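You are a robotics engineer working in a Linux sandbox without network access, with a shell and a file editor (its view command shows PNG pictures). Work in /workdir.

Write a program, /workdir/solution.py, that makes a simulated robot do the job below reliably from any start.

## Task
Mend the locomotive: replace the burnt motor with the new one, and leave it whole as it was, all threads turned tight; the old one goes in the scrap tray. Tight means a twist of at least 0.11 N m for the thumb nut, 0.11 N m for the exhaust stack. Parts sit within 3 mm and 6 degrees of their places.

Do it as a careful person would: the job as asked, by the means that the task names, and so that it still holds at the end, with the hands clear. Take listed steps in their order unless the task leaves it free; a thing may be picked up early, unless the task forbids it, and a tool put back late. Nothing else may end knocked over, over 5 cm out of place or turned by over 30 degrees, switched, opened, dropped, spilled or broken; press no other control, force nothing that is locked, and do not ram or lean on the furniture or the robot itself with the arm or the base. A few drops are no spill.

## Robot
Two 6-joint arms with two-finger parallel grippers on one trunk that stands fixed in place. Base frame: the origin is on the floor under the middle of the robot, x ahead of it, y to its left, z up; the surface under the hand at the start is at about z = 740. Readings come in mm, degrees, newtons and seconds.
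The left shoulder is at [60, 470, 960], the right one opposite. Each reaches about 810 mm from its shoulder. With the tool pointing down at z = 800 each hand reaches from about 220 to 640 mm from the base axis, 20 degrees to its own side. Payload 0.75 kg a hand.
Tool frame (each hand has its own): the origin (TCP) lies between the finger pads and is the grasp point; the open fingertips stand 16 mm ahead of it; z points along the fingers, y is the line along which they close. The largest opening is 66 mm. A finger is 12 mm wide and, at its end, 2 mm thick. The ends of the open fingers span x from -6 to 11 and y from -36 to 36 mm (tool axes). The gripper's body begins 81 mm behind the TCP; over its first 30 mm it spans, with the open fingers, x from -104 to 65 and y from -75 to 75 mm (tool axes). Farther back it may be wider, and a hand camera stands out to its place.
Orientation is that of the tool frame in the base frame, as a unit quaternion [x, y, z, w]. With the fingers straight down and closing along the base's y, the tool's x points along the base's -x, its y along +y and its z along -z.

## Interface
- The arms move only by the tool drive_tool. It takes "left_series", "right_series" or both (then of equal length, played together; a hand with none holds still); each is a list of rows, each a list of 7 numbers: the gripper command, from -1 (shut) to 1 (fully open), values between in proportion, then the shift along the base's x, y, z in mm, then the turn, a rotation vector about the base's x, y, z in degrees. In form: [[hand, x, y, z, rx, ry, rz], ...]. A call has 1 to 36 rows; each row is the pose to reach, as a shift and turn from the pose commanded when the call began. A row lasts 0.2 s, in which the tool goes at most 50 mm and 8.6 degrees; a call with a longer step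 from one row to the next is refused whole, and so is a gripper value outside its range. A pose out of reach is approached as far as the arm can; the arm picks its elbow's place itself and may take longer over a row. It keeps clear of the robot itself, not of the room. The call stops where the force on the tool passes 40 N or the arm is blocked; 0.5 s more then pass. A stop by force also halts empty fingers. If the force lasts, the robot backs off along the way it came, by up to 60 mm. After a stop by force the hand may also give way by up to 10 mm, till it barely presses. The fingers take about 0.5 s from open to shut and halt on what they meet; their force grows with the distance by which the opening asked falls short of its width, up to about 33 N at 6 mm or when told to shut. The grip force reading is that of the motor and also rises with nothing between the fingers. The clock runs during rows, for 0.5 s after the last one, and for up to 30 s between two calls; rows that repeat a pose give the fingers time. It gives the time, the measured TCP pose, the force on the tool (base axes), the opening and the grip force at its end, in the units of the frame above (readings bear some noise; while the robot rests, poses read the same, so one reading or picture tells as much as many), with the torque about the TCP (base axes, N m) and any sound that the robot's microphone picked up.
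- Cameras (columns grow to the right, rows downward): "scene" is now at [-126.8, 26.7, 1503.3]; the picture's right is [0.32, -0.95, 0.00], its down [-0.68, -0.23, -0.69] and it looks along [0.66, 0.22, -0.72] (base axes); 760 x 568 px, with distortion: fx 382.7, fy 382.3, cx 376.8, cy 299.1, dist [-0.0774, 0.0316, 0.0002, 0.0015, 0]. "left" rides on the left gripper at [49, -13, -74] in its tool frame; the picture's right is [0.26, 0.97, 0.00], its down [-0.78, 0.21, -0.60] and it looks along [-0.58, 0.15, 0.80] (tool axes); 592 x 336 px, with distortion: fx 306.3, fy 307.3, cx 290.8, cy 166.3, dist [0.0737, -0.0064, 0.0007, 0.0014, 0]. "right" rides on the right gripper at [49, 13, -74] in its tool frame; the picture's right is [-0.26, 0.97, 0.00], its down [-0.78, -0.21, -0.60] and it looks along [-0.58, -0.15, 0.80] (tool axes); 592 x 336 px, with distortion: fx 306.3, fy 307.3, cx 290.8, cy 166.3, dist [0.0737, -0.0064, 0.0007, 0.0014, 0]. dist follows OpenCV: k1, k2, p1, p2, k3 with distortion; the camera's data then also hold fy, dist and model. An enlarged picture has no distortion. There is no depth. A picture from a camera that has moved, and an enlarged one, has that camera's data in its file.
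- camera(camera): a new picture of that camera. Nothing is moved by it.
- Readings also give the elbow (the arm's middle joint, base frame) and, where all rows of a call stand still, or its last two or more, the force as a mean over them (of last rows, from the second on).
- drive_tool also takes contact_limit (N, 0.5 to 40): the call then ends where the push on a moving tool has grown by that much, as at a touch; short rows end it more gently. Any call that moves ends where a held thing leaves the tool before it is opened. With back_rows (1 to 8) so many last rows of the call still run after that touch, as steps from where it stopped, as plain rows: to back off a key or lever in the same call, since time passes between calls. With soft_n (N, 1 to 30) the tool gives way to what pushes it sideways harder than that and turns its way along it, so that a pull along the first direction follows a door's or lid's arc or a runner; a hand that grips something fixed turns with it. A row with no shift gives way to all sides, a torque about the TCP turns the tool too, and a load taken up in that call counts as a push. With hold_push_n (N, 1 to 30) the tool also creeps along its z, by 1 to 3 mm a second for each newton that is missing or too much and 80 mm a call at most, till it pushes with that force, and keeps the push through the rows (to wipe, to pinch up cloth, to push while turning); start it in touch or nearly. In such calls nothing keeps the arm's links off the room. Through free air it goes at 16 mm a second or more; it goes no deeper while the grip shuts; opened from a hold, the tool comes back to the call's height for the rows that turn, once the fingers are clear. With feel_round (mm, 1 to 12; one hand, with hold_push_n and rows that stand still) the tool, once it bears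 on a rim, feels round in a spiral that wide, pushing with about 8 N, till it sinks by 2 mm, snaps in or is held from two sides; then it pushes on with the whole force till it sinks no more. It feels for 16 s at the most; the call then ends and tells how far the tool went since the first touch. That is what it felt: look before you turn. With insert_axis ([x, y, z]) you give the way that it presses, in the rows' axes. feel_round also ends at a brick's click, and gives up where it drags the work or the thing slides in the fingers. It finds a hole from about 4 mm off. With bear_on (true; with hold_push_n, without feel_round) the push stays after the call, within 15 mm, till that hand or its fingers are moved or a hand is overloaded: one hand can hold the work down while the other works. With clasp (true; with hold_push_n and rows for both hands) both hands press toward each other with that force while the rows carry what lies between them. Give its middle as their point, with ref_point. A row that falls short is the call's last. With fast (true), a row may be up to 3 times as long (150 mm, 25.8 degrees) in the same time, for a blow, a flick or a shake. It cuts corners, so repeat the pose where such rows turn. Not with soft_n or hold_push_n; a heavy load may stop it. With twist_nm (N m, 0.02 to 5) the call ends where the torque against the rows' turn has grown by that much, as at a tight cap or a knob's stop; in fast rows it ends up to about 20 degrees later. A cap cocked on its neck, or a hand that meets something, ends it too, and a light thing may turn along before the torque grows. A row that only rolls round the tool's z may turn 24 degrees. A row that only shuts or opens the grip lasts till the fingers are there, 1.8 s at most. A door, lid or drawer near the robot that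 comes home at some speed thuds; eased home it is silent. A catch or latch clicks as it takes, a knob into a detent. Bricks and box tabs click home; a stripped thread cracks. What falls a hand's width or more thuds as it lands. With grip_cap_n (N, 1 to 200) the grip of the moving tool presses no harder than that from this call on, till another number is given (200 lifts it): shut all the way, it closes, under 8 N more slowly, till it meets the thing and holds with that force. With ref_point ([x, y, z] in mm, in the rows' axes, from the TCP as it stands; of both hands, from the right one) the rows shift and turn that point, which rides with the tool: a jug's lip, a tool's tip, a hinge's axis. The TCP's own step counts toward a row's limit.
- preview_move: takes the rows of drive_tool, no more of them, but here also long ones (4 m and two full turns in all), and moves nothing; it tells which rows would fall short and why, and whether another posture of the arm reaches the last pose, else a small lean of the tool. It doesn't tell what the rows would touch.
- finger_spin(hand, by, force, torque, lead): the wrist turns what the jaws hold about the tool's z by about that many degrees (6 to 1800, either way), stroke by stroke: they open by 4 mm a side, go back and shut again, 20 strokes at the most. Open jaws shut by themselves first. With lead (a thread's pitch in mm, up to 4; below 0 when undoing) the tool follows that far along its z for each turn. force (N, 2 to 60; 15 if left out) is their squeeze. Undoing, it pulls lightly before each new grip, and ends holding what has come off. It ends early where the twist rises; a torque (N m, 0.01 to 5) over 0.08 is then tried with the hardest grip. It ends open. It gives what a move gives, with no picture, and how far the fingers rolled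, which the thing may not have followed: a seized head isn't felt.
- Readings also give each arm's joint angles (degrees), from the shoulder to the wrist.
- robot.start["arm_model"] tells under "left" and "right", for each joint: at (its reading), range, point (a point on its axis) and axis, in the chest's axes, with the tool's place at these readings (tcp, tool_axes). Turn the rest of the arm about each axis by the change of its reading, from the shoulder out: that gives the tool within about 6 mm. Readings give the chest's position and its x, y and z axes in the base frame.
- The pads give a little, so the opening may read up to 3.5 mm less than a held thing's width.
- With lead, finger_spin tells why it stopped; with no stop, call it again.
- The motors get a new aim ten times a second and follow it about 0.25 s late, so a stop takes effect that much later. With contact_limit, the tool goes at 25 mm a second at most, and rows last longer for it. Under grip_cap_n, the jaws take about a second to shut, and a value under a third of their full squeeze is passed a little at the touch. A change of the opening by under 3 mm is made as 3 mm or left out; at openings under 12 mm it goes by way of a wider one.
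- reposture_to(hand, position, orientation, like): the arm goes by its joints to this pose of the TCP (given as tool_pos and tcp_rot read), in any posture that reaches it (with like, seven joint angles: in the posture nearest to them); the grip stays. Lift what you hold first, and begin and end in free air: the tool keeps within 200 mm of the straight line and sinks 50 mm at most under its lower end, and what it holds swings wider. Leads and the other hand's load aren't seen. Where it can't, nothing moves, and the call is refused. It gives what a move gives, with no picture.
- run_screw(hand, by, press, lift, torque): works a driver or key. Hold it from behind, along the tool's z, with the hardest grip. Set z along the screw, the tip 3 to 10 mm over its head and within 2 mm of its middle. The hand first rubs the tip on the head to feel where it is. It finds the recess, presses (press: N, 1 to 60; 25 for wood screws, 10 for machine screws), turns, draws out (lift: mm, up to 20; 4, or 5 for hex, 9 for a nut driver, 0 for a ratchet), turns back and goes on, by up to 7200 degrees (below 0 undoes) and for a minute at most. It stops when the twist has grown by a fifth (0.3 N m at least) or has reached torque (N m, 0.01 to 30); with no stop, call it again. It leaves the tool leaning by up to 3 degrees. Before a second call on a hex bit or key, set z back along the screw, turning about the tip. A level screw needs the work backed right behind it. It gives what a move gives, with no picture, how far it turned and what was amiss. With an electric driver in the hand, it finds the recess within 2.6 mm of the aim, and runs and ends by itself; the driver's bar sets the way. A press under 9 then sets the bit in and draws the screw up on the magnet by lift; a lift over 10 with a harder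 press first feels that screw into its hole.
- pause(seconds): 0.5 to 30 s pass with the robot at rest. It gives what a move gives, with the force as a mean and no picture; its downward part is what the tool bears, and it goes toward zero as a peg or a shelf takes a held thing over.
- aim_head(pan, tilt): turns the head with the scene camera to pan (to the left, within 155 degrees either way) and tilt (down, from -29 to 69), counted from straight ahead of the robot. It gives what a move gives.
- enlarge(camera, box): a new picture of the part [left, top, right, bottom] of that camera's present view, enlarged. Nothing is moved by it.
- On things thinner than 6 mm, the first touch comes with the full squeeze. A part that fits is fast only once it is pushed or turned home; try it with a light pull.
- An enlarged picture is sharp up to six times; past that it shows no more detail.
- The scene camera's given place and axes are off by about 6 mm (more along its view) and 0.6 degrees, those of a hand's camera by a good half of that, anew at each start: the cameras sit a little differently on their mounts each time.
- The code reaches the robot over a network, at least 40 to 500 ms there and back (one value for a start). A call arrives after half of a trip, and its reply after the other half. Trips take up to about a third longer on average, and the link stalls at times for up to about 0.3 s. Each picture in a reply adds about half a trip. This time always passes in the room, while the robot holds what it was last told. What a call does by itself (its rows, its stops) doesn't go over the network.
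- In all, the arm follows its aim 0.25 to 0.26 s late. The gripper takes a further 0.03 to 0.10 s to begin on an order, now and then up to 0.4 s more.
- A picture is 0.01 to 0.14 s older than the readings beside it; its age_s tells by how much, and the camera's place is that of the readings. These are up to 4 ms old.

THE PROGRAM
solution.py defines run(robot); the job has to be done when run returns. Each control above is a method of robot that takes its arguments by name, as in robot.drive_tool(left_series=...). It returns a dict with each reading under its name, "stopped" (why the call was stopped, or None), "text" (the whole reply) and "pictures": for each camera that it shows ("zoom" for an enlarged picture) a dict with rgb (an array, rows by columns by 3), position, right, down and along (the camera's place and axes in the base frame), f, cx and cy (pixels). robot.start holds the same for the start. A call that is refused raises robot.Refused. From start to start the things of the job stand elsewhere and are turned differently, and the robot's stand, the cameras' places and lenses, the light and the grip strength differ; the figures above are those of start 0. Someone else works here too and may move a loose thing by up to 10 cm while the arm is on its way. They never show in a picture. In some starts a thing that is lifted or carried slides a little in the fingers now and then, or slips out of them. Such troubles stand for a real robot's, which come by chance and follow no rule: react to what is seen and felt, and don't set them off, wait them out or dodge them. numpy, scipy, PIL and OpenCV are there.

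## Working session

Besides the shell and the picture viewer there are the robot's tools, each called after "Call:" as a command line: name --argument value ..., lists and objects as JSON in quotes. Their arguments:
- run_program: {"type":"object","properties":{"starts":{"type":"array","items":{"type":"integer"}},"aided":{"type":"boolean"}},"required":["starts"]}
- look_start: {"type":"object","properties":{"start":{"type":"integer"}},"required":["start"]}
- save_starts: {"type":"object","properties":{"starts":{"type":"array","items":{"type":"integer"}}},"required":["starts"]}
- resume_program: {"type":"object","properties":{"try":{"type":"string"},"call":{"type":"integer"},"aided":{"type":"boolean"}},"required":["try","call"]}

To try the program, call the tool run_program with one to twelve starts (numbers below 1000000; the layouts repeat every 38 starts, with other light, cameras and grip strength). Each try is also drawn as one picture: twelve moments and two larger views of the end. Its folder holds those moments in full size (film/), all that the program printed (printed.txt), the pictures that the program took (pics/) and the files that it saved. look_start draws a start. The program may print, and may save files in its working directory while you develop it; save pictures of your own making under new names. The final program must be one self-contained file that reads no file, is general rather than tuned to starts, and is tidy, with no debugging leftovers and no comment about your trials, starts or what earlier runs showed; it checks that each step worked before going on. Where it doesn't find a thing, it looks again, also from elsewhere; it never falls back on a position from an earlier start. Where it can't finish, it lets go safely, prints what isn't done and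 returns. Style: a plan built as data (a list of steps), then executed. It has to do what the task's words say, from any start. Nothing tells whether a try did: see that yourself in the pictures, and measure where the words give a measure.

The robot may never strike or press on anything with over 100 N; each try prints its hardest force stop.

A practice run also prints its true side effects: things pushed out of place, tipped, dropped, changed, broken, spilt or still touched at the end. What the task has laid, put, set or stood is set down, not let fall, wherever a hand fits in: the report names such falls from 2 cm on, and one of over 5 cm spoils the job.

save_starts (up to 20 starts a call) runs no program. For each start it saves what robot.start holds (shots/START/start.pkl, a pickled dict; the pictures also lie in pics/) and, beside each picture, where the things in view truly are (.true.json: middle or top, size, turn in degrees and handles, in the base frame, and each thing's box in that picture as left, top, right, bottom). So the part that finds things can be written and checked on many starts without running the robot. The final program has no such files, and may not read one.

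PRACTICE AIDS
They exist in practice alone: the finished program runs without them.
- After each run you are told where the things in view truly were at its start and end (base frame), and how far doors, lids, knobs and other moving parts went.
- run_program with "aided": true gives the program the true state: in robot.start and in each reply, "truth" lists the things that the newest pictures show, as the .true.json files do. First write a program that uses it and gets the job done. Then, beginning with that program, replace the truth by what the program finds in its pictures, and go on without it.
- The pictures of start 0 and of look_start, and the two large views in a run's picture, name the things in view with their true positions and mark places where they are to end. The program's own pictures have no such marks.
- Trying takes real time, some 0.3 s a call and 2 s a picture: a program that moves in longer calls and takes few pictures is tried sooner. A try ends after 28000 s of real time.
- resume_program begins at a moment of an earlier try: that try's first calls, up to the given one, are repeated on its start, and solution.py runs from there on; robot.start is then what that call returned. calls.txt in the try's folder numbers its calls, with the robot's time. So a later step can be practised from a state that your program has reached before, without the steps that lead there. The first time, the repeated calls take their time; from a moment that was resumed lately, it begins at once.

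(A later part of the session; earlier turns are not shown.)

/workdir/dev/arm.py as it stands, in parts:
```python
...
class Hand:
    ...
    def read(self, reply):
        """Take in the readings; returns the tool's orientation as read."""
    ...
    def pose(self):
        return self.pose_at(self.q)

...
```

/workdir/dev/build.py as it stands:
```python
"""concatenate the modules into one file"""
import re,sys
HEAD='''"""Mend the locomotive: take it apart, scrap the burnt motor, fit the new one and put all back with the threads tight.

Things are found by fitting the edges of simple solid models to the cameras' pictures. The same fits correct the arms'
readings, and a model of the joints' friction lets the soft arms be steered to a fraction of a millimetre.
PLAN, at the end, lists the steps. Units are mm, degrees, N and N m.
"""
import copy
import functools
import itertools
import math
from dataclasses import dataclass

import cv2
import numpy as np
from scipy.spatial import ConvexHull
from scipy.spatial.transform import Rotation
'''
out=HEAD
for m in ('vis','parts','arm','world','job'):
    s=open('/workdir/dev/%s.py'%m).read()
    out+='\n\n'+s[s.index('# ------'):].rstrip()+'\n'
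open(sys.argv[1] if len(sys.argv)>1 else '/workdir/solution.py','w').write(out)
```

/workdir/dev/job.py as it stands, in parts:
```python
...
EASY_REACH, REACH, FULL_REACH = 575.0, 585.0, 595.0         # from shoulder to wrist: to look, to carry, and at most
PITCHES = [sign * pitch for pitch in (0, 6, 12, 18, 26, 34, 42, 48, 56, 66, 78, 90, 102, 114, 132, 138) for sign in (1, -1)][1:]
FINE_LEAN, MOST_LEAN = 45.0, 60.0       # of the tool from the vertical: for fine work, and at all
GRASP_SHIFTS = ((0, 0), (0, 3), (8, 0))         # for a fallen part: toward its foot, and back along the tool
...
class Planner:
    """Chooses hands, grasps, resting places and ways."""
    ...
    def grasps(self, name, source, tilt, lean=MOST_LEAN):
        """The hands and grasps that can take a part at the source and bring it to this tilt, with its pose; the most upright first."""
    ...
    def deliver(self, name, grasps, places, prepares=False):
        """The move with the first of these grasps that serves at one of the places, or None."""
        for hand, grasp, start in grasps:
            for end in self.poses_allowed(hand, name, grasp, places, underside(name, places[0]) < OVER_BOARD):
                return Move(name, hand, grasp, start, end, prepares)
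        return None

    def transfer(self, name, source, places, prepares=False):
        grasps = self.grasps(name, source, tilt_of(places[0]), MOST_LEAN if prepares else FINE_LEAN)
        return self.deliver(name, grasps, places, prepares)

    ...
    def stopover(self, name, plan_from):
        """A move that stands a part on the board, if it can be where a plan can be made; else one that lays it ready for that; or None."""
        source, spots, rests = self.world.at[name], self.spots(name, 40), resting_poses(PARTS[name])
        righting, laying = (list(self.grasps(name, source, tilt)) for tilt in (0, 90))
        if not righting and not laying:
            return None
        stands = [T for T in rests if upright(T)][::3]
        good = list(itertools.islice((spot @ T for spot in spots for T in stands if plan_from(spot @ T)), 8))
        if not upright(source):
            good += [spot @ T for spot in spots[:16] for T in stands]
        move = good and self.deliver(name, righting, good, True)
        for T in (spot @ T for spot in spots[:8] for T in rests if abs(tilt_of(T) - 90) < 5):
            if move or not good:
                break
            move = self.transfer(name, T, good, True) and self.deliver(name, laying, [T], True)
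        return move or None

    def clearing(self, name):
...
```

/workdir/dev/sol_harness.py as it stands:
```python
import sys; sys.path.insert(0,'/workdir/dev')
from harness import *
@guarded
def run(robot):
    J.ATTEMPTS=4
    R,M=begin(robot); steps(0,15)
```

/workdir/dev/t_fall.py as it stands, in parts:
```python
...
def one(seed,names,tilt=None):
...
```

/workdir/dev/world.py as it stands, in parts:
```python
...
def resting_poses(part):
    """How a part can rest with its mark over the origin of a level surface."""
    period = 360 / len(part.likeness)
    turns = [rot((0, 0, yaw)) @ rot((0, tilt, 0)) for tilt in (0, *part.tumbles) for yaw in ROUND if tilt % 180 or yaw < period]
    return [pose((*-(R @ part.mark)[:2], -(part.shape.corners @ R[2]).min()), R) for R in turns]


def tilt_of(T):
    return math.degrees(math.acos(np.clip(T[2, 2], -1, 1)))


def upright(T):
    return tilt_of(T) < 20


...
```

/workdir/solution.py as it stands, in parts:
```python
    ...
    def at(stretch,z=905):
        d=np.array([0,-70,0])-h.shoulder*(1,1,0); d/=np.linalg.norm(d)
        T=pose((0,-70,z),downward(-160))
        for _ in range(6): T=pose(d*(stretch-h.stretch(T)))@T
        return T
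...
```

```bash
cd /workdir/dev && export OMP_NUM_THREADS=1; cat > /tmp/d.py <<'EOF'
import sys; sys.path.insert(0,'/workdir/dev')
from t_fall import *
_st=Planner.stopover; Planner.stopover=lambda *a:None
for s in (17,110):
    M=one(s,['new motor'],90); p=M.planner; name='new motor'; p.care=1
    plan_from=lambda T:p.transfer(name,T,[pose(PARTS[name].place)])
    source, spots, rests = p.world.at[name], p.spots(name, 40), resting_poses(PARTS[name])
    righting, laying = (list(p.grasps(name, source, tilt)) for tilt in (0, 90))
    print(len(righting),[(h.name,round(np.degrees(np.arccos(-g[2,2])))) for h,g,_ in laying],[T[:2,3].round().tolist() for T in spots[:30]])
    stands = [T for T in rests if upright(T)][::3]
    good = list(itertools.islice((spot @ T for spot in spots for T in stands if plan_from(spot @ T)), 8))+[spot @ T for spot in spots[:16] for T in stands]
    for spot in spots[:24]:
        o=''
        for T in (spot@T for T in rests if abs(tilt_of(T)-90)<5):
            a=bool(p.deliver(name,laying,[T],True)); o+=('B' if p.transfer(name,T,good,True) else 'l') if a else '.'
        print(spot[:2,3].round(),o,flush=True)
EOF
timeout 250 python /tmp/d.py | cut -c1-700
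```

```text
FAIL 17 22 [385.  55.] 1s ['TUMBLED new motor t90 @-65,270', 'via re l+0(13,-152) t0>0 c1.0', "Trouble('no hand has the room or the reach') ['nm', 'next_move', 'first_of']"]
0 [('left', 66)] [[-128.0, 198.0], [-128.0, 119.0], [-128.0, 158.0], [-91.0, -316.0], [-128.0, -316.0], [-91.0, 198.0], [-91.0, -356.0], [-128.0, -356.0], [-91.0, -277.0], [-128.0, -277.0], [-54.0, 198.0], [-128.0, 79.0], [-54.0, 237.0], [-91.0, 79.0], [-91.0, 237.0], [96.0, 0.0], [96.0, -40.0], [21.0, 277.0], [-91.0, 158.0], [96.0, 40.0], [-91.0, 119.0], [96.0, -79.0], [-128.0, 237.0], [-54.0, -277.0], [96.0, 79.0], [96.0, -158.0], [96.0, -119.0], [21.0, 316.0], [96.0, 119.0], [-54.0, -316.0]]
[-128.  198.] l...........
[-128.  119.] ............
[-128.  158.] ............
[ -91. -316.] ............
[-128. -316.] ............
[-91. 198.] l...........
[ -91. -356.] ............
[-128. -356.] ............
[ -91. -277.] ............
[-128. -277.] ............
[-54. 198.] ll..........
[-128.   79.] ............
[-54. 237.] .........l.l
[-91.  79.] ............
[-91. 237.] .........l..
[96.  0.] ............
[ 96. -40.] ............
[ 21. 277.] Bl.......lll
[-91. 158.] ............
[96. 40.] ............
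[-91. 119.] ............
[ 96. -79.] ............
[-128.  237.] ............
[ -54. -277.] ............
FAIL 110 17 [435. 105.] 0s ['TUMBLED new motor t90 @20,290', 'via ba l+0(115,126) t0>0 c1.0', "Trouble('no hand has the room or the reach') ['nm', 'next_move', 'first_of']"]
0 [('left', 90), ('left', 90), ('left', 90), ('left', 78), ('left', 78), ('left', 78), ('left', 102), ('left', 102), ('left', 102)] [[-91.0, -237.0], [-128.0, -277.0], [-91.0, -277.0], [-166.0, -277.0], [-128.0, -237.0], [-128.0, -316.0], [-166.0, -237.0], [-91.0, -316.0], [-166.0, -316.0], [96.0, 237.0], [21.0, 277.0], [58.0, 277.0], [-128.0, -356.0], [-91.0, -356.0], [-166.0, -356.0], [96.0, 277.0], [21.0, 316.0], [58.0, 316.0], [21.0, 356.0], [96.0, 316.0], [96.0, 198.0], [-54.0, -198.0], [58.0, 356.0], [96.0, 356.0], [-91.0, -79.0], [-54.0, -237.0], [-91.0, -198.0], [-91.0, 158.0], [96.0, -79.0], [-54.0, -277.0]]
[ -91. -237.] ............
[-128. -277.] ............
[ -91. -277.] ............
[-166. -277.] ............
[-128. -237.] ............
[-128. -316.] ............
[-166. -237.] ............
[ -91. -316.] ............
[-166. -316.] ............
[ 96. 237.] l..B....BB.l
[ 21. 277.] BBBBl..llBlB
[ 58. 277.] lBBBll.lBBBl
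[-128. -356.] ............
[ -91. -356.] ............
[-166. -356.] ............
[ 96. 277.] lBBBBl.lBBll
[ 21. 316.] BBBBl..llBBB
[ 58. 316.] BBBBBl.lBBBB
[ 21. 356.] BllBll.llBBB
[ 96. 316.] lBBBBl.lBBBl
[ 96. 198.] l..B..l..B..
[ -54. -198.] ............
[ 58. 356.] BllBll.lBBBB
[ 96. 356.] lllBll.lBBBl
```

```bash
cd /workdir/dev && python - <<'EOF'
s=open('job.py').read()
def rep(a,b):
    global s
    assert s.count(a)==1,(a,s.count(a))
    s=s.replace(a,b)
rep('''        if not upright(source):
            good += [spot @ T for spot in spots[:16] for T in stands]
        move = good and self.deliver(name, righting, good, True)
        for T in (spot @ T for spot in spots[:8] for T in rests if abs(tilt_of(T) - 90) < 5):
            if move or not good:
                break
            move = self.transfer(name, T, good, True) and self.deliver(name, laying, [T], True)
        return move or None
''','''        near = [spot for spot in spots if np.linalg.norm(spot[:2, 3] - source[:2, 3]) < 200]
        if not upright(source):
            good += [spot @ T for spot in spots[:8] + near[:8] for T in stands]
        if not good:
            return None
        lays = filter(None, (self.deliver(name, laying, [spot @ T], True) for spot in near for T in rests if abs(tilt_of(T) - 90) < 5))
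        useful = (move for move in itertools.islice(lays, 40) if self.transfer(name, move.end, good, True))
        return self.deliver(name, righting, good, True) or next(useful, None)
''')
open('job.py','w').write(s)
EOF
export OMP_NUM_THREADS=1; (timeout 240 python t_fall.py 0 40 new_motor 90 > /tmp/p1.txt 2>&1 & timeout 240 python t_fall.py 100 40 new_motor 90 > /tmp/p2.txt 2>&1; wait; cat /tmp/p1.txt /tmp/p2.txt | cut -c1-330 | awk '{print}' | grep  "^FAIL\|HIT\|JUMP\|LIMIT\|joint-\|c0" ; cat /tmp/p1.txt /tmp/p2.txt | cut -c1-4 | sort | uniq -c; cat /tmp/p1.txt /tmp/p2.txt | cut -c1-200 | head -30)
```

```text
FAIL 118 11 [385.  55.] 1s ['TUMBLED new motor t90 @78,216', 'via ba l+0(101,104) t0>0 c1.0', "Trouble('no hand has the room or the reach') ['nm', 'next_move', 'first_of']"]
ok   120 9 [385.   5.] 5s ['TUMBLED new motor t90 @-152,190', 'via ne l-78(11,58) t90>90 c0.6', 'via ne l-48(35,-124) t90>0 c1.0']
ok   121 8 [385. -95.] 5s ['TUMBLED new motor t90 @-15,150', 'via ne l+90(17,-128) t90>90 c0.2', 'via ne l-48(30,-135) t90>0 c1.0']
ok   126 9 [385.   5.] 10s ['TUMBLED new motor t90 @-122,168', 'via ne l-90(-8,75) t90>90 c0.6', 'via ne l-48(35,-124) t90>0 c1.0']
ok   132 25 [435.   5.] 4s ['TUMBLED new motor t90 @-32,194', 'via ne l-114(120,109) t90>90 c0.2', 'via ne l-48(57,-120) t90>0 c1.0']
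      1 FAIL
     79 ok  
ok   0 25 [435.   5.] 2s ['TUMBLED new motor t90 @-49,275', 'via ne l-48(11,-120) t90>0 c1.0']
ok   1 14 [385. -95.] 4s ['TUMBLED new motor t90 @-47,192', 'via ne l+90(-12,-128) t90>90 c1.0', 'via ne l-48(30,-135) t90>0 c1.0']
ok   2 25 [435.   5.] 4s ['TUMBLED new motor t90 @-118,202', 'via ne l-102(146,-65) t90>90 c1.0', 'via ne l-56(-23,-127) t90>0 c1.0']
ok   3 24 [435. 105.] 8s ['TUMBLED new motor t90 @-151,129', 'via ne l+90(-31,-113) t90>90 c1.0', 'via ne l-56(27,-95) t90>0 c1.0', 'via ne r+0(24,-10) t0>0 c1.0']
ok   4 21 [385. -45.] 4s ['TUMBLED new motor t90 @10,258', 'via ne l-90(28,123) t90>90 c1.0', 'via ne l-48(61,-132) t90>0 c1.0']
ok   5 20 [485. -45.] 6s ['TUMBLED new motor t90 @9,290', 'via ne l+90(128,-142) t90>90 c1.0', 'via ne l-48(27,-130) t90>0 c1.0']
ok   6 13 [435.  55.] 5s ['TUMBLED new motor t90 @-55,185', 'via ne l-90(-128,-92) t90>90 c1.0', 'via ne l+56(135,24) t90>0 c1.0']
ok   7 28 [385.  55.] 10s ['TUMBLED new motor t90 @41,273', 'via ne l+90(123,-61) t90>90 c1.0', 'via ne l-78(102,16) t90>90 c1.0', 'via ne l-42(12,138) t90>0 c1.0']
ok   8 21 [385. -45.] 5s ['TUMBLED new motor t90 @-2,230', 'via ca l+0(46,63) t0>0 c1.0', 'via ne l+90(-12,-132) t90>90 c1.0', 'via ne l-48(25,-140) t90>0 c1.0']
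ok   9 12 [435.   5.] 3s ['TUMBLED new motor t90 @-37,279', 'via ne l-78(-5,20) t90>90 c1.0', 'via ne l-48(17,-134) t90>0 c1.0']
ok   10 23 [435. -95.] 3s ['TUMBLED new motor t90 @-78,342', 'via ne l-56(6,-136) t90>0 c1.0']
ok   11 4 [435. -45.] 6s ['TUMBLED new motor t90 @46,226', 'via ne l+102(-105,-78) t90>90 c1.0', 'via ne l-48(62,-115) t90>0 c1.0']
ok   12 18 [435. -45.] 5s ['TUMBLED new motor t90 @91,285', 'via ne l-90(52,31) t90>90 c1.0', 'via ne l-56(22,-134) t90>0 c1.0']
ok   13 26 [385. 105.] 3s ['TUMBLED new motor t90 @34,294', 'via ne l+56(142,25) t90>0 c1.0']
ok   14 4 [435. -45.] 5s ['TUMBLED new motor t90 @34,309', 'via ne l+102(132,-78) t90>90 c1.0', 'via ne l-48(62,-115) t90>0 c1.0']
ok   15 27 [385. -45.] 3s ['TUMBLED new motor t90 @82,305', 'via ne l+56(-124,40) t90>0 c1.0']
ok   16 16 [385.  55.] 6s ['TUMBLED new motor t90 @-79,344', 'via ca l+0(34,54) t0>0 c1.0', 'via ne l-90(-33,94) t90>90 c1.0', 'via ne l+56(-141,28) t90>0 c1.0']
ok   17 22 [385.  55.] 10s ['TUMBLED new motor t90 @-65,270', 'via ne l-66(-10,84) t90>90 c1.0', 'via ne l-78(102,16) t90>90 c1.0', 'via ne l-42(12,138) t90>0 c1.0']
ok   18 26 [385. 105.] 2s ['TUMBLED new motor t90 @103,316', 'via ne l+56(124,25) t90>0 c1.0']
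ok   19 17 [435. 105.] 8s ['TUMBLED new motor t90 @34,241', 'via ne l-90(126,12) t90>90 c1.0', 'via ne l-42(8,-50) t90>0 c1.0']
ok   20 26 [385. 105.] 4s ['TUMBLED new motor t90 @57,244', 'via ne l-102(9,120) t90>90 c1.0', 'via ne l-42(36,-135) t90>0 c1.0']
ok   21 9 [385.   5.] 7s ['TUMBLED new motor t90 @0,306', 'via ne l+78(136,-121) t90>90 c1.0', 'via ne l-48(35,-124) t90>0 c1.0']
ok   22 23 [435. -95.] 4s ['TUMBLED new motor t90 @34,320', 'via ne l+90(-35,-133) t90>90 c1.0', 'via ne l-48(31,-133) t90>0 c1.0']
ok   23 1 [435.  55.] 4s ['TUMBLED new motor t90 @26,320', 'via ne l-90(74,9) t90>90 c1.0', 'via ne l-48(5,-136) t90>0 c1.0']
ok   24 11 [385.  55.] 3s ['TUMBLED new motor t90 @12,222', 'via ca l+0(39,54) t0>0 c1.0', 'via ne l+90(-48,-145) t90>90 c1.0', 'via ne l-48(15,-129) t90>0 c1.0']
ok   25 15 [385. -45.] 4s ['TUMBLED new motor t90 @68,187', 'via ne l+102(-77,-73) t90>90 c1.0', 'via ne l-48(56,-132) t90>0 c1.0']
ok   26 25 [435.   5.] 3s ['TUMBLED new motor t90 @-99,236', 'via ne l-102(152,124) t90>90 c1.0', 'via ne l-48(64,-120) t90>0 c1.0']
ok   27 0 [435. 105.] 10s ['TUMBLED new motor t90 @-28,211', 'via ca l+0(27,5) t0>0 c1.0', 'via ne l+90(97,-117) t90>90 c1.0', 'via ne l-56(28,-95) t90>0 c1.0', 'via ne r+0(24,-10) t0>0 c1.0']
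ok   28 19 [385.  55.] 4s ['TUMBLED new motor t90 @32,265', 'via ne l+102(-27,-57) t90>90 c1.0', 'via ne l-42(36,-134) t90>0 c1.0']
ok   29 28 [385.  55.] 6s ['TUMBLED new motor t90 @-58,236', 'via ne l-78(27,16) t90>90 c1.0', 'via ne l-42(12,138) t90>0 c1.0']
```

```bash
cd /workdir/dev && export OMP_NUM_THREADS=1; (timeout 170 python t_fall.py 200 40 rear_nut,front_nut,stack > /tmp/p1.txt 2>&1 & timeout 170 python t_fall.py 300 40 cab,bonnet,ballast,burnt_motor > /tmp/p2.txt 2>&1; wait; cat /tmp/p1.txt /tmp/p2.txt | cut -c1-330 | awk '{print}' | grep  "^FAIL\|HIT\|JUMP\|LIMIT\|joint-" ; cat /tmp/p1.txt /tmp/p2.txt | cut -c1-4 | sort | uniq -c)
```

```text
FAIL 201 8 [385. -95.] 19s ['TUMBLED stack t87 @-83,-333', 'via ca r+0(34,63) t0>0 c1.0', "Trouble('no hand has the room or the reach') ['nm', 'next_move', 'first_of']"]
FAIL 203 9 [385.   5.] 3s ['TUMBLED stack t180 @-14,-183', "Trouble('no hand has the room or the reach') ['nm', 'next_move', 'first_of']"]
FAIL 204 22 [385.  55.] 1s ['TUMBLED front nut t90 @-160,-58', 'via bo l+0(155,105) t0>0 c1.0', "Trouble('no hand has the room or the reach') ['nm', 'next_move', 'first_of']"]
FAIL 205 16 [385.  55.] 2s ['TUMBLED stack t180 @-23,-277', "Trouble('no hand has the room or the reach') ['nm', 'next_move', 'first_of']"]
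FAIL 206 16 [385.  55.] 0s ['TUMBLED stack t180 @-66,-127', "Trouble('no hand has the room or the reach') ['nm', 'next_move', 'first_of']"]
FAIL 208 26 [385. 105.] 2s ['TUMBLED stack t180 @-33,-278', "Trouble('no hand has the room or the reach') ['nm', 'next_move', 'first_of']"]
FAIL 209 21 [385. -45.] 57s ['TUMBLED rear nut t90 @-33,-220', 'via st r+0(-46,-154) t0>0 c1.0', 'via bo r+0(-35,-28) t0>0 c1.0', "Trouble('no hand has the room or the reach') ['nm', 'next_move', 'first_of']"]
FAIL 210 8 [385. -95.] 2s ['TUMBLED stack t180 @-112,-332', 'via ca r+0(34,63) t0>0 c1.0', "Trouble('no hand has the room or the reach') ['nm', 'next_move', 'first_of']"]
FAIL 211 4 [435. -45.] 0s ['TUMBLED front nut t42 @-16,174', "Trouble('no hand has the room or the reach') ['nm', 'next_move', 'first_of']"]
FAIL 214 0 [435. 105.] 2s ['TUMBLED rear nut t42 @-66,-56', 'via bo l+0(142,100) t0>0 c1.0', 'via st l+0(2,-22) t0>0 c1.0', "Trouble('no hand has the room or the reach') ['nm', 'next_move', 'first_of']"]
FAIL 215 26 [385. 105.] 0s ['TUMBLED stack t87 @-82,-136', "Trouble('no hand has the room or the reach') ['nm', 'next_move', 'first_of']"]
FAIL 217 22 [385.  55.] 0s ['TUMBLED stack t180 @-43,-174', "Trouble('no hand has the room or the reach') ['nm', 'next_move', 'first_of']"]
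FAIL 218 17 [435. 105.] 0s ['TUMBLED stack t180 @-72,-59', "Trouble('no hand has the room or the reach') ['nm', 'next_move', 'first_of']"]
FAIL 219 4 [435. -45.] 0s ['TUMBLED stack t180 @-70,17', "Trouble('no hand has the room or the reach') ['nm', 'next_move', 'first_of']"]
FAIL 302 24 [435. 105.] 0s ['TUMBLED burnt motor t180 @78,93', "Trouble('no hand has the room or the reach') ['nm', 'next_move', 'first_of']"]
FAIL 314 13 [435.  55.] 0s ['TUMBLED burnt motor t180 @88,-8', "Trouble('no hand has the room or the reach') ['nm', 'next_move', 'first_of']"]
FAIL 315 19 [385.  55.] 0s ['TUMBLED burnt motor t90 @76,-38', "Trouble('no hand has the room or the reach') ['nm', 'next_move', 'first_of']"]
FAIL 316 0 [435. 105.] 0s ['TUMBLED burnt motor t90 @69,-12', "Trouble('no hand has the room or the reach') ['nm', 'next_move', 'first_of']"]
FAIL 317 6 [435.   5.] 0s ['TUMBLED burnt motor t180 @85,42', "Trouble('no hand has the room or the reach') ['nm', 'next_move', 'first_of']"]
FAIL 318 3 [485. -45.] 0s ['TUMBLED burnt motor t180 @99,-101', "Trouble('no hand has the room or the reach') ['nm', 'next_move', 'first_of']"]
FAIL 333 9 [385.   5.] 1s ['TUMBLED burnt motor t90 @101,-65', "Trouble('no hand has the room or the reach') ['nm', 'next_move', 'first_of']"]
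FAIL 336 11 [385.  55.] 0s ['TUMBLED burnt motor t180 @101,-112', "Trouble('no hand has the room or the reach') ['nm', 'next_move', 'first_of']"]
FAIL 338 16 [385.  55.] 1s ['TUMBLED burnt motor t180 @-73,65', 'via fr l+0(-30,7) t0>0 c1.0', "Trouble('no hand has the room or the reach') ['nm', 'next_move', 'first_of']"]
     23 FAIL
     37 ok  
```

```bash
cd /workdir/dev && python - <<'EOF'
s=open('job.py').read()
a="PITCHES = [sign * pitch for pitch in (0, 6, 12, 18, 26, 34, 42, 48, 56, 66, 78, 90, 102, 114, 132, 138) for sign in (1, -1)][1:]\n"
assert a in s
s=s.replace(a,"PITCHES = [sign * pitch for pitch in (0, 6, 12, 18, 26, 34, 42, 48, 56, 66, 78, 90, 102, 114, 132, 138, 156, 180) for sign in (1, -1)][1:-1]\n")
open('job.py','w').write(s)
EOF
export OMP_NUM_THREADS=1; (timeout 170 python t_dry.py 20 23 > /tmp/p1.txt 2>&1 & timeout 170 python t_dry.py 4 29 > /tmp/p2.txt 2>&1; wait; cat /tmp/p1.txt /tmp/p2.txt | cut -c1-400); for m in vis parts arm world job; do cp $m.py ${m}_v8.py; done; python build.py /workdir/dev/solution_v8.py; awk 'length>140' solution_v8.py; cp sol_harness.py ../solution.py
```

```text
20 None [485. -45.] 9s {'bend': (0.51, 'set_aside/set_down:bo'), 'J3': (24, 'take/travel:re'), 'viewJ3': (35, 'seat/hover:re')} []
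23 None [435. -95.] 15s {'bend': (0.41, 'set_aside/set_down:ca'), 'J3': (28, 'rest/travel:ba'), 'viewJ3': (45, 'seat/hover:ca')} ['via ne l+90(-145,-92) t90>90 c1.0', 'via ne l-56(50,-136) t90>0 c1.0']
4 None [435. -45.] 12s {'bend': (0.39, 'fetch/set_down:ne'), 'J3': (34, 'take/travel:re'), 'viewJ3': (37, 'put_on/seat:ca')} ['via ne l+102(114,-78) t90>90 c1.0', 'via ne l-48(62,-115) t90>0 c1.0']
29 None [485. 105.] 9s {'bend': (0.59, 'set_aside/set_down:bo'), 'J3': (25, 'take/travel:st'), 'viewJ3': (26, 'grip_thread/take:st')} ['via bu l+26(107,144) t0>0 c1.0']
    root = [(15.2, 4, -30.1), (19, 23, -30.1), (-17, 4, -30.1), (-17, 23, -30.1), (-32, 7.5, -70), (-32, 45, -70), (26, 5, -70), (26, 45, -70)]
    shape = Shape([(drum(10, (4, 12)), (150, 115, 40)), (drum(5.5, (0, 4), sides=14), DULL_BRASS), (drum(2.3, (11, 12.05), sides=12), (70, 45, 12))])
    "ballast": Part(Shape([(box(around(14.9), around(42), (0, 10)), LEAD)] + [(drum(3.1, (9, 10.05), (0, y), 12), BLACK) for y in (-32, 32)]),
        grid = np.stack(np.meshgrid(*[np.linspace(-1, 1, 11)] * 3), -1).reshape(-1, 3) * (0.5, 1, 1) @ (changes @ np.linalg.inv(changes[:3])).T
    before = cv2.warpPerspective(earlier.tones, view.K @ np.linalg.inv(earlier.K), (view.width, view.height), borderMode=cv2.BORDER_REPLICATE)
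        """See where the loose things lie now, and look for the wanted ones. One that is found nowhere is taken to be hidden where it was."""
        refuted = any(other == name and np.linalg.norm(T[:3, 3] - at[:3, 3]) < 8 and T[:3, 2] @ at[:3, 2] > 0.9 for other, at in self.refuted)
        distances = [box_distance(points, bounds) for bounds in FIXED_BOXES] + [box_distance(apply(self.world.hands[0].frame, points), TRUNK)]
        spots = lattice(np.add(BOARD_X, (12, -12)) - bounds[:, 0], np.add(BOARD_Y, (12, -12)) - bounds[:, 1], (BOARD_TOP, BOARD_TOP), spacing)
```

Call:
run_program --starts '[20,23,29,4,22]' --aided true

```text
start 20: the program ran to its end; ended at 1769 s after 1360 calls; force stops 0; side effects: none; picture: runs/059_start20/film.png
truly, at the start (base frame, mm): new motor middle [433.0, 200.0, 774.0], turned -167.0 degrees; engine bonnet middle [485.0, -73.0, 825.0], turned -90.0 degrees; locomotive cab middle [485.0, 23.0, 846.0], turned -90.0 degrees; exhaust stack middle [485.0, -131.0, 872.0], turned -90.0 degrees; scrap tray top [535.0, -335.0, 756.0], turned 90.0 degrees; locomotive chassis middle [485.0, -45.0, 814.0], turned -90.0 degrees; locomotive project board middle [450.0, -45.0, 760.0], turned -90.0 degrees
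truly, at the end (base frame, mm): engine bonnet middle [485.0, -73.0, 825.0], turned -91.0 degrees; locomotive cab middle [486.0, 23.0, 846.0], turned -91.0 degrees; exhaust stack middle [484.0, -130.0, 872.0], turned 145.0 degrees; burnt motor middle [533.0, -332.0, 778.0], turned 30.0 degrees; scrap tray top [535.0, -335.0, 756.0], turned 90.0 degrees; duster middle [580.0, 513.0, 757.0], its own corners [[600.0, 525.0, 741.0], [648.0, 583.0, 741.0], [575.0, 565.0, 743.0], [554.0, 411.0, 742.0]], 33% lying open; scrap tray middle [535.0, -335.0, 763.0], turned -90.0 degrees; green t-shirt middle [652.0, -646.0, 776.0], its own corners (two of the hem, then the upper outer ends) [[731.0, -650.0, 743.0], [656.0, -669.0, 741.0], [633.0, -547.0, 741.0], [711.0, -717.0, 743.0]], the middle of its top edge [558.0, -593.0, 742.0], 17% lying open

start 23: the program ran to its end; ended at 1840 s after 1213 calls; force stops 0; side effects: none; picture: runs/059_start23/film.png
truly, at the start (base frame, mm): new motor middle [482.0, 156.0, 764.0], turned -2.0 degrees; engine bonnet middle [435.0, -123.0, 825.0], turned -90.0 degrees; locomotive cab middle [435.0, -27.0, 846.0], turned -90.0 degrees; exhaust stack middle [435.0, -181.0, 872.0], turned -90.0 degrees; scrap tray top [485.0, -385.0, 756.0], turned 90.0 degrees; locomotive chassis middle [435.0, -95.0, 814.0], turned -90.0 degrees; locomotive project board middle [400.0, -95.0, 760.0], turned -90.0 degrees; scrap tray middle [485.0, -385.0, 763.0], turned -90.0 degrees; locomotive leaflet middle [680.0, -77.0, 873.0], turned -92.0 degrees
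truly, at the end (base frame, mm): new motor middle [435.0, -109.0, 801.0], turned 134.0 degrees; engine bonnet middle [435.0, -123.0, 825.0], turned -90.0 degrees; locomotive cab middle [435.0, -27.0, 846.0], turned -90.0 degrees; thumb nut middle [435.0, -141.0, 840.0], turned 134.0 degrees; exhaust stack middle [434.0, -181.0, 872.0], turned 65.0 degrees; burnt motor middle [484.0, -385.0, 778.0], turned -149.0 degrees; scrap tray top [485.0, -385.0, 756.0], turned 90.0 degrees; duster middle [530.0, 463.0, 757.0], its own corners [[550.0, 475.0, 741.0], [598.0, 533.0, 741.0], [525.0, 515.0, 743.0], [504.0, 360.0, 742.0]], 33% lying open; scrap tray middle [485.0, -385.0, 763.0], turned -90.0 degrees; green t-shirt middle [601.0, -697.0, 776.0], its own corners (two of the hem, then the upper outer ends) [[681.0, -700.0, 743.0], [606.0, -719.0, 741.0], [583.0, -597.0, 741.0], [661.0, -768.0, 743.0]], the middle of its top edge [508.0, -643.0, 742.0], 17% lying open

start 29: the program ran to its end; ended at 1950 s after 1367 calls; force stops 0; side effects: none; picture: runs/059_start29/film.png
truly, at the start (base frame, mm): new motor middle [471.0, 348.0, 774.0], turned -18.0 degrees; engine bonnet middle [485.0, 77.0, 825.0], turned -90.0 degrees; locomotive cab middle [485.0, 173.0, 846.0], turned -90.0 degrees; exhaust stack middle [485.0, 19.0, 872.0], turned -90.0 degrees; scrap tray top [535.0, -185.0, 756.0], turned 90.0 degrees; locomotive chassis middle [485.0, 105.0, 814.0], turned -90.0 degrees; locomotive project board middle [450.0, 105.0, 760.0], turned -90.0 degrees; scrap tray middle [535.0, -185.0, 763.0], turned -90.0 degrees
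truly, at the end (base frame, mm): engine bonnet middle [485.0, 76.0, 825.0], turned -90.0 degrees; locomotive cab middle [486.0, 171.0, 846.0], turned -90.0 degrees; exhaust stack middle [486.0, 18.0, 874.0], turned -14.0 degrees; burnt motor middle [534.0, -190.0, 778.0], turned -89.0 degrees; scrap tray top [535.0, -185.0, 756.0], turned 90.0 degrees; duster middle [580.0, 663.0, 757.0], its own corners [[600.0, 675.0, 741.0], [648.0, 733.0, 741.0], [575.0, 715.0, 743.0], [554.0, 560.0, 742.0]], 33% lying open; green t-shirt middle [651.0, -497.0, 776.0], its own corners (two of the hem, then the upper outer ends) [[731.0, -500.0, 743.0], [656.0, -519.0, 741.0], [633.0, -397.0, 741.0], [711.0, -568.0, 743.0]], the middle of its top edge [558.0, -443.0, 742.0], 17% lying open

start 4: the program ran to its end; ended at 1752 s after 1253 calls; force stops 0; side effects: none; picture: runs/059_start4/film.png
truly, at the start (base frame, mm): new motor middle [519.0, 159.0, 764.0], turned -90.0 degrees; engine bonnet middle [435.0, -73.0, 825.0], turned -90.0 degrees; locomotive cab middle [435.0, 23.0, 846.0], turned -90.0 degrees; exhaust stack middle [435.0, -131.0, 872.0], turned -90.0 degrees; scrap tray top [485.0, -335.0, 756.0], turned 90.0 degrees; locomotive chassis middle [435.0, -45.0, 814.0], turned -90.0 degrees; locomotive project board middle [400.0, -45.0, 760.0], turned -90.0 degrees; scrap tray middle [485.0, -335.0, 763.0], turned -90.0 degrees
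truly, at the end (base frame, mm): engine bonnet middle [435.0, -74.0, 825.0], turned -90.0 degrees; locomotive cab middle [436.0, 22.0, 846.0], turned -90.0 degrees; exhaust stack middle [435.0, -132.0, 872.0], turned 69.0 degrees; burnt motor middle [484.0, -334.0, 778.0], turned -120.0 degrees; scrap tray top [485.0, -335.0, 756.0], turned 90.0 degrees; duster middle [530.0, 513.0, 757.0], its own corners [[550.0, 525.0, 741.0], [598.0, 583.0, 741.0], [525.0, 565.0, 743.0], [504.0, 410.0, 742.0]], 33% lying open; scrap tray middle [485.0, -335.0, 763.0], turned -90.0 degrees; green t-shirt middle [601.0, -647.0, 776.0], its own corners (two of the hem, then the upper outer ends) [[681.0, -650.0, 743.0], [606.0, -669.0, 741.0], [583.0, -547.0, 741.0], [661.0, -718.0, 743.0]], the middle of its top edge [508.0, -593.0, 742.0], 17% lying open

start 22: the program ran to its end; ended at 1784 s after 1225 calls; force stops 1, the hardest at 42 N; side effects: none; picture: runs/059_start22/film.png
truly, at the start (base frame, mm): new motor middle [422.0, 280.0, 774.0], turned -14.0 degrees; engine bonnet middle [385.0, 27.0, 825.0], turned -90.0 degrees; locomotive cab middle [385.0, 123.0, 846.0], turned -90.0 degrees; exhaust stack middle [385.0, -31.0, 872.0], turned -90.0 degrees; scrap tray top [435.0, -235.0, 756.0], turned 90.0 degrees; locomotive chassis middle [385.0, 55.0, 814.0], turned -90.0 degrees; locomotive project board middle [350.0, 55.0, 760.0], turned -90.0 degrees; scrap tray middle [435.0, -235.0, 763.0], turned -90.0 degrees; locomotive leaflet middle [623.0, 60.0, 873.0], turned -89.0 degrees
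truly, at the end (base frame, mm): engine bonnet middle [385.0, 28.0, 825.0], turned -90.0 degrees; locomotive cab middle [385.0, 123.0, 846.0], turned -91.0 degrees; exhaust stack middle [385.0, -31.0, 872.0], turned -21.0 degrees; burnt motor middle [433.0, -237.0, 778.0], turned 30.0 degrees; scrap tray top [435.0, -235.0, 756.0], turned 90.0 degrees; duster middle [480.0, 613.0, 757.0], its own corners [[500.0, 625.0, 741.0], [548.0, 683.0, 741.0], [475.0, 665.0, 743.0], [454.0, 510.0, 742.0]], 33% lying open; green t-shirt middle [551.0, -547.0, 776.0], its own corners (two of the hem, then the upper outer ends) [[631.0, -550.0, 743.0], [556.0, -569.0, 741.0], [533.0, -447.0, 741.0], [611.0, -618.0, 743.0]], the middle of its top edge [458.0, -493.0, 742.0], 17% lying open; scrap tray middle [435.0, -235.0, 763.0], turned -90.0 degrees
```

```bash
cd /workdir/runs; for r in 059_start*; do echo == $r; grep -n "!!\|twist\|STOP\|PREP\|SOUND\|search\|recovered\|^cpu" $r/out.txt | grep -v "torque grew" | cut -c1-260 | head -40; done
```

```text
== 059_start20
4:   11 search tray [  49.3 -290.3  760.2] t0 | true tray [  50. -290.  763.] y-90 t0
5:   11 search new motor [-52.4 245.3 782.3] t0 | true new motor [-52. 245. 774.] y-167 t0
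300:    The front nut took a twist of 0.23 N m.
410:    The rear nut took a twist of 0.22 N m.
487:    The stack took a twist of 0.17 N m.
526:cpu 92
== 059_start22
4:   11 search tray [  49.6 -290.7  760.2] t0 | true tray [  50. -290.  763.] y-90 t0
5:   11 search new motor [ 36.9 225.5 782.3] t0 | true new motor [ 37. 225. 774.] y-14 t0
189:   STOP 602 drive_tool stopped in row 2 (left hand): the force on the tool passed its limit at 42 N (the readings are from after the stop); the commanded pose is now the measured one
190:!! 603 Trouble with the ballast: stopped in row 2 (left hand): the force on the tool passed its limit at 42 N (the readings are from after the stop); the commanded pose is now the measured one.
198:   611 recovered ballast [ 97.3 326.3 761.2] t0  | true ballast weight [ 97. 325. 757.] y-90 t0
291:    The front nut took a twist of 0.38 N m.
369:    The rear nut took a twist of 0.21 N m.
446:    The stack took a twist of 0.26 N m.
474:cpu 86
== 059_start23
4:   11 search tray [  49.4 -290.2  760.2] t0 | true tray [  50. -290.  763.] y-90 t0
5:   11 search new motor [ 42.9 259.5 764.1] t90 | true new motor [ 47. 251. 764.] y-2 t90
165:   plan new motor PREPARES care 1 left pitch 56 J6 [78, -137] stretch [445, 528] from [ 45.2 229.8 764.1] t90 to [-53.7 237.3 752. ] t0 lean [  2.2 -33.9] [-45.9 -24.5]
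272:    The front nut took a twist of 0.21 N m.
327:    The rear nut took a twist of 0.29 N m.
401:    The stack took a twist of 0.21 N m.
430:cpu 85
== 059_start29
4:   11 search tray [  49.5 -290.1  760.2] t0 | true tray [  50. -290.  763.] y-90 t0
5:   11 search new motor [-14.5 243.2 782.3] t0 | true new motor [-14. 243. 774.] y-18 t0
167:   plan burnt motor PREPARES care 1 left pitch 26 J6 [-71, 6] stretch [514, 582] from [  0. -14. 779.] t0 to [-128.5 -237.3  752. ] t0 lean [ -0. -26.] [ 12.7 -22.3]
314:    The front nut took a twist of 0.22 N m.
381:    The rear nut took a twist of 0.26 N m.
479:!! 1213 Trouble with the stack: the hand is held off its aim.
488:   1231 recovered stack [-137.4  -90.5  778.4] t0  | true stack [-137.  -91.  768.] y151 t0
524:    The stack took a twist of 0.22 N m.
553:cpu 107
== 059_start4
4:   11 search tray [  49.6 -290.3  760.2] t0 | true tray [  50. -290.  763.] y-90 t0
5:   11 search new motor [ 91.2 203.7 764.1] t89 | true new motor [ 84. 204. 764.] y-90 t90
158:   plan new motor PREPARES care 1 left pitch 102 J6 [-135, -77] stretch [529, 554] from [ 61.4 203.  764.1] t90 to [ 74.4 200.  764.1] t90 lean [12.   0.4] [ 6.  10.4]
165:   plan new motor PREPARES care 1 left pitch 48 J6 [64, -114] stretch [563, 489] from [ 73.4 200.5 764.1] t90 to [ 95.9 237.3 752. ] t0 lean [-19.5 -35.5] [ -0. -48.]
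291:    The front nut took a twist of 0.30 N m.
343:    The rear nut took a twist of 0.24 N m.
413:    The stack took a twist of 0.23 N m.
443:cpu 95
```

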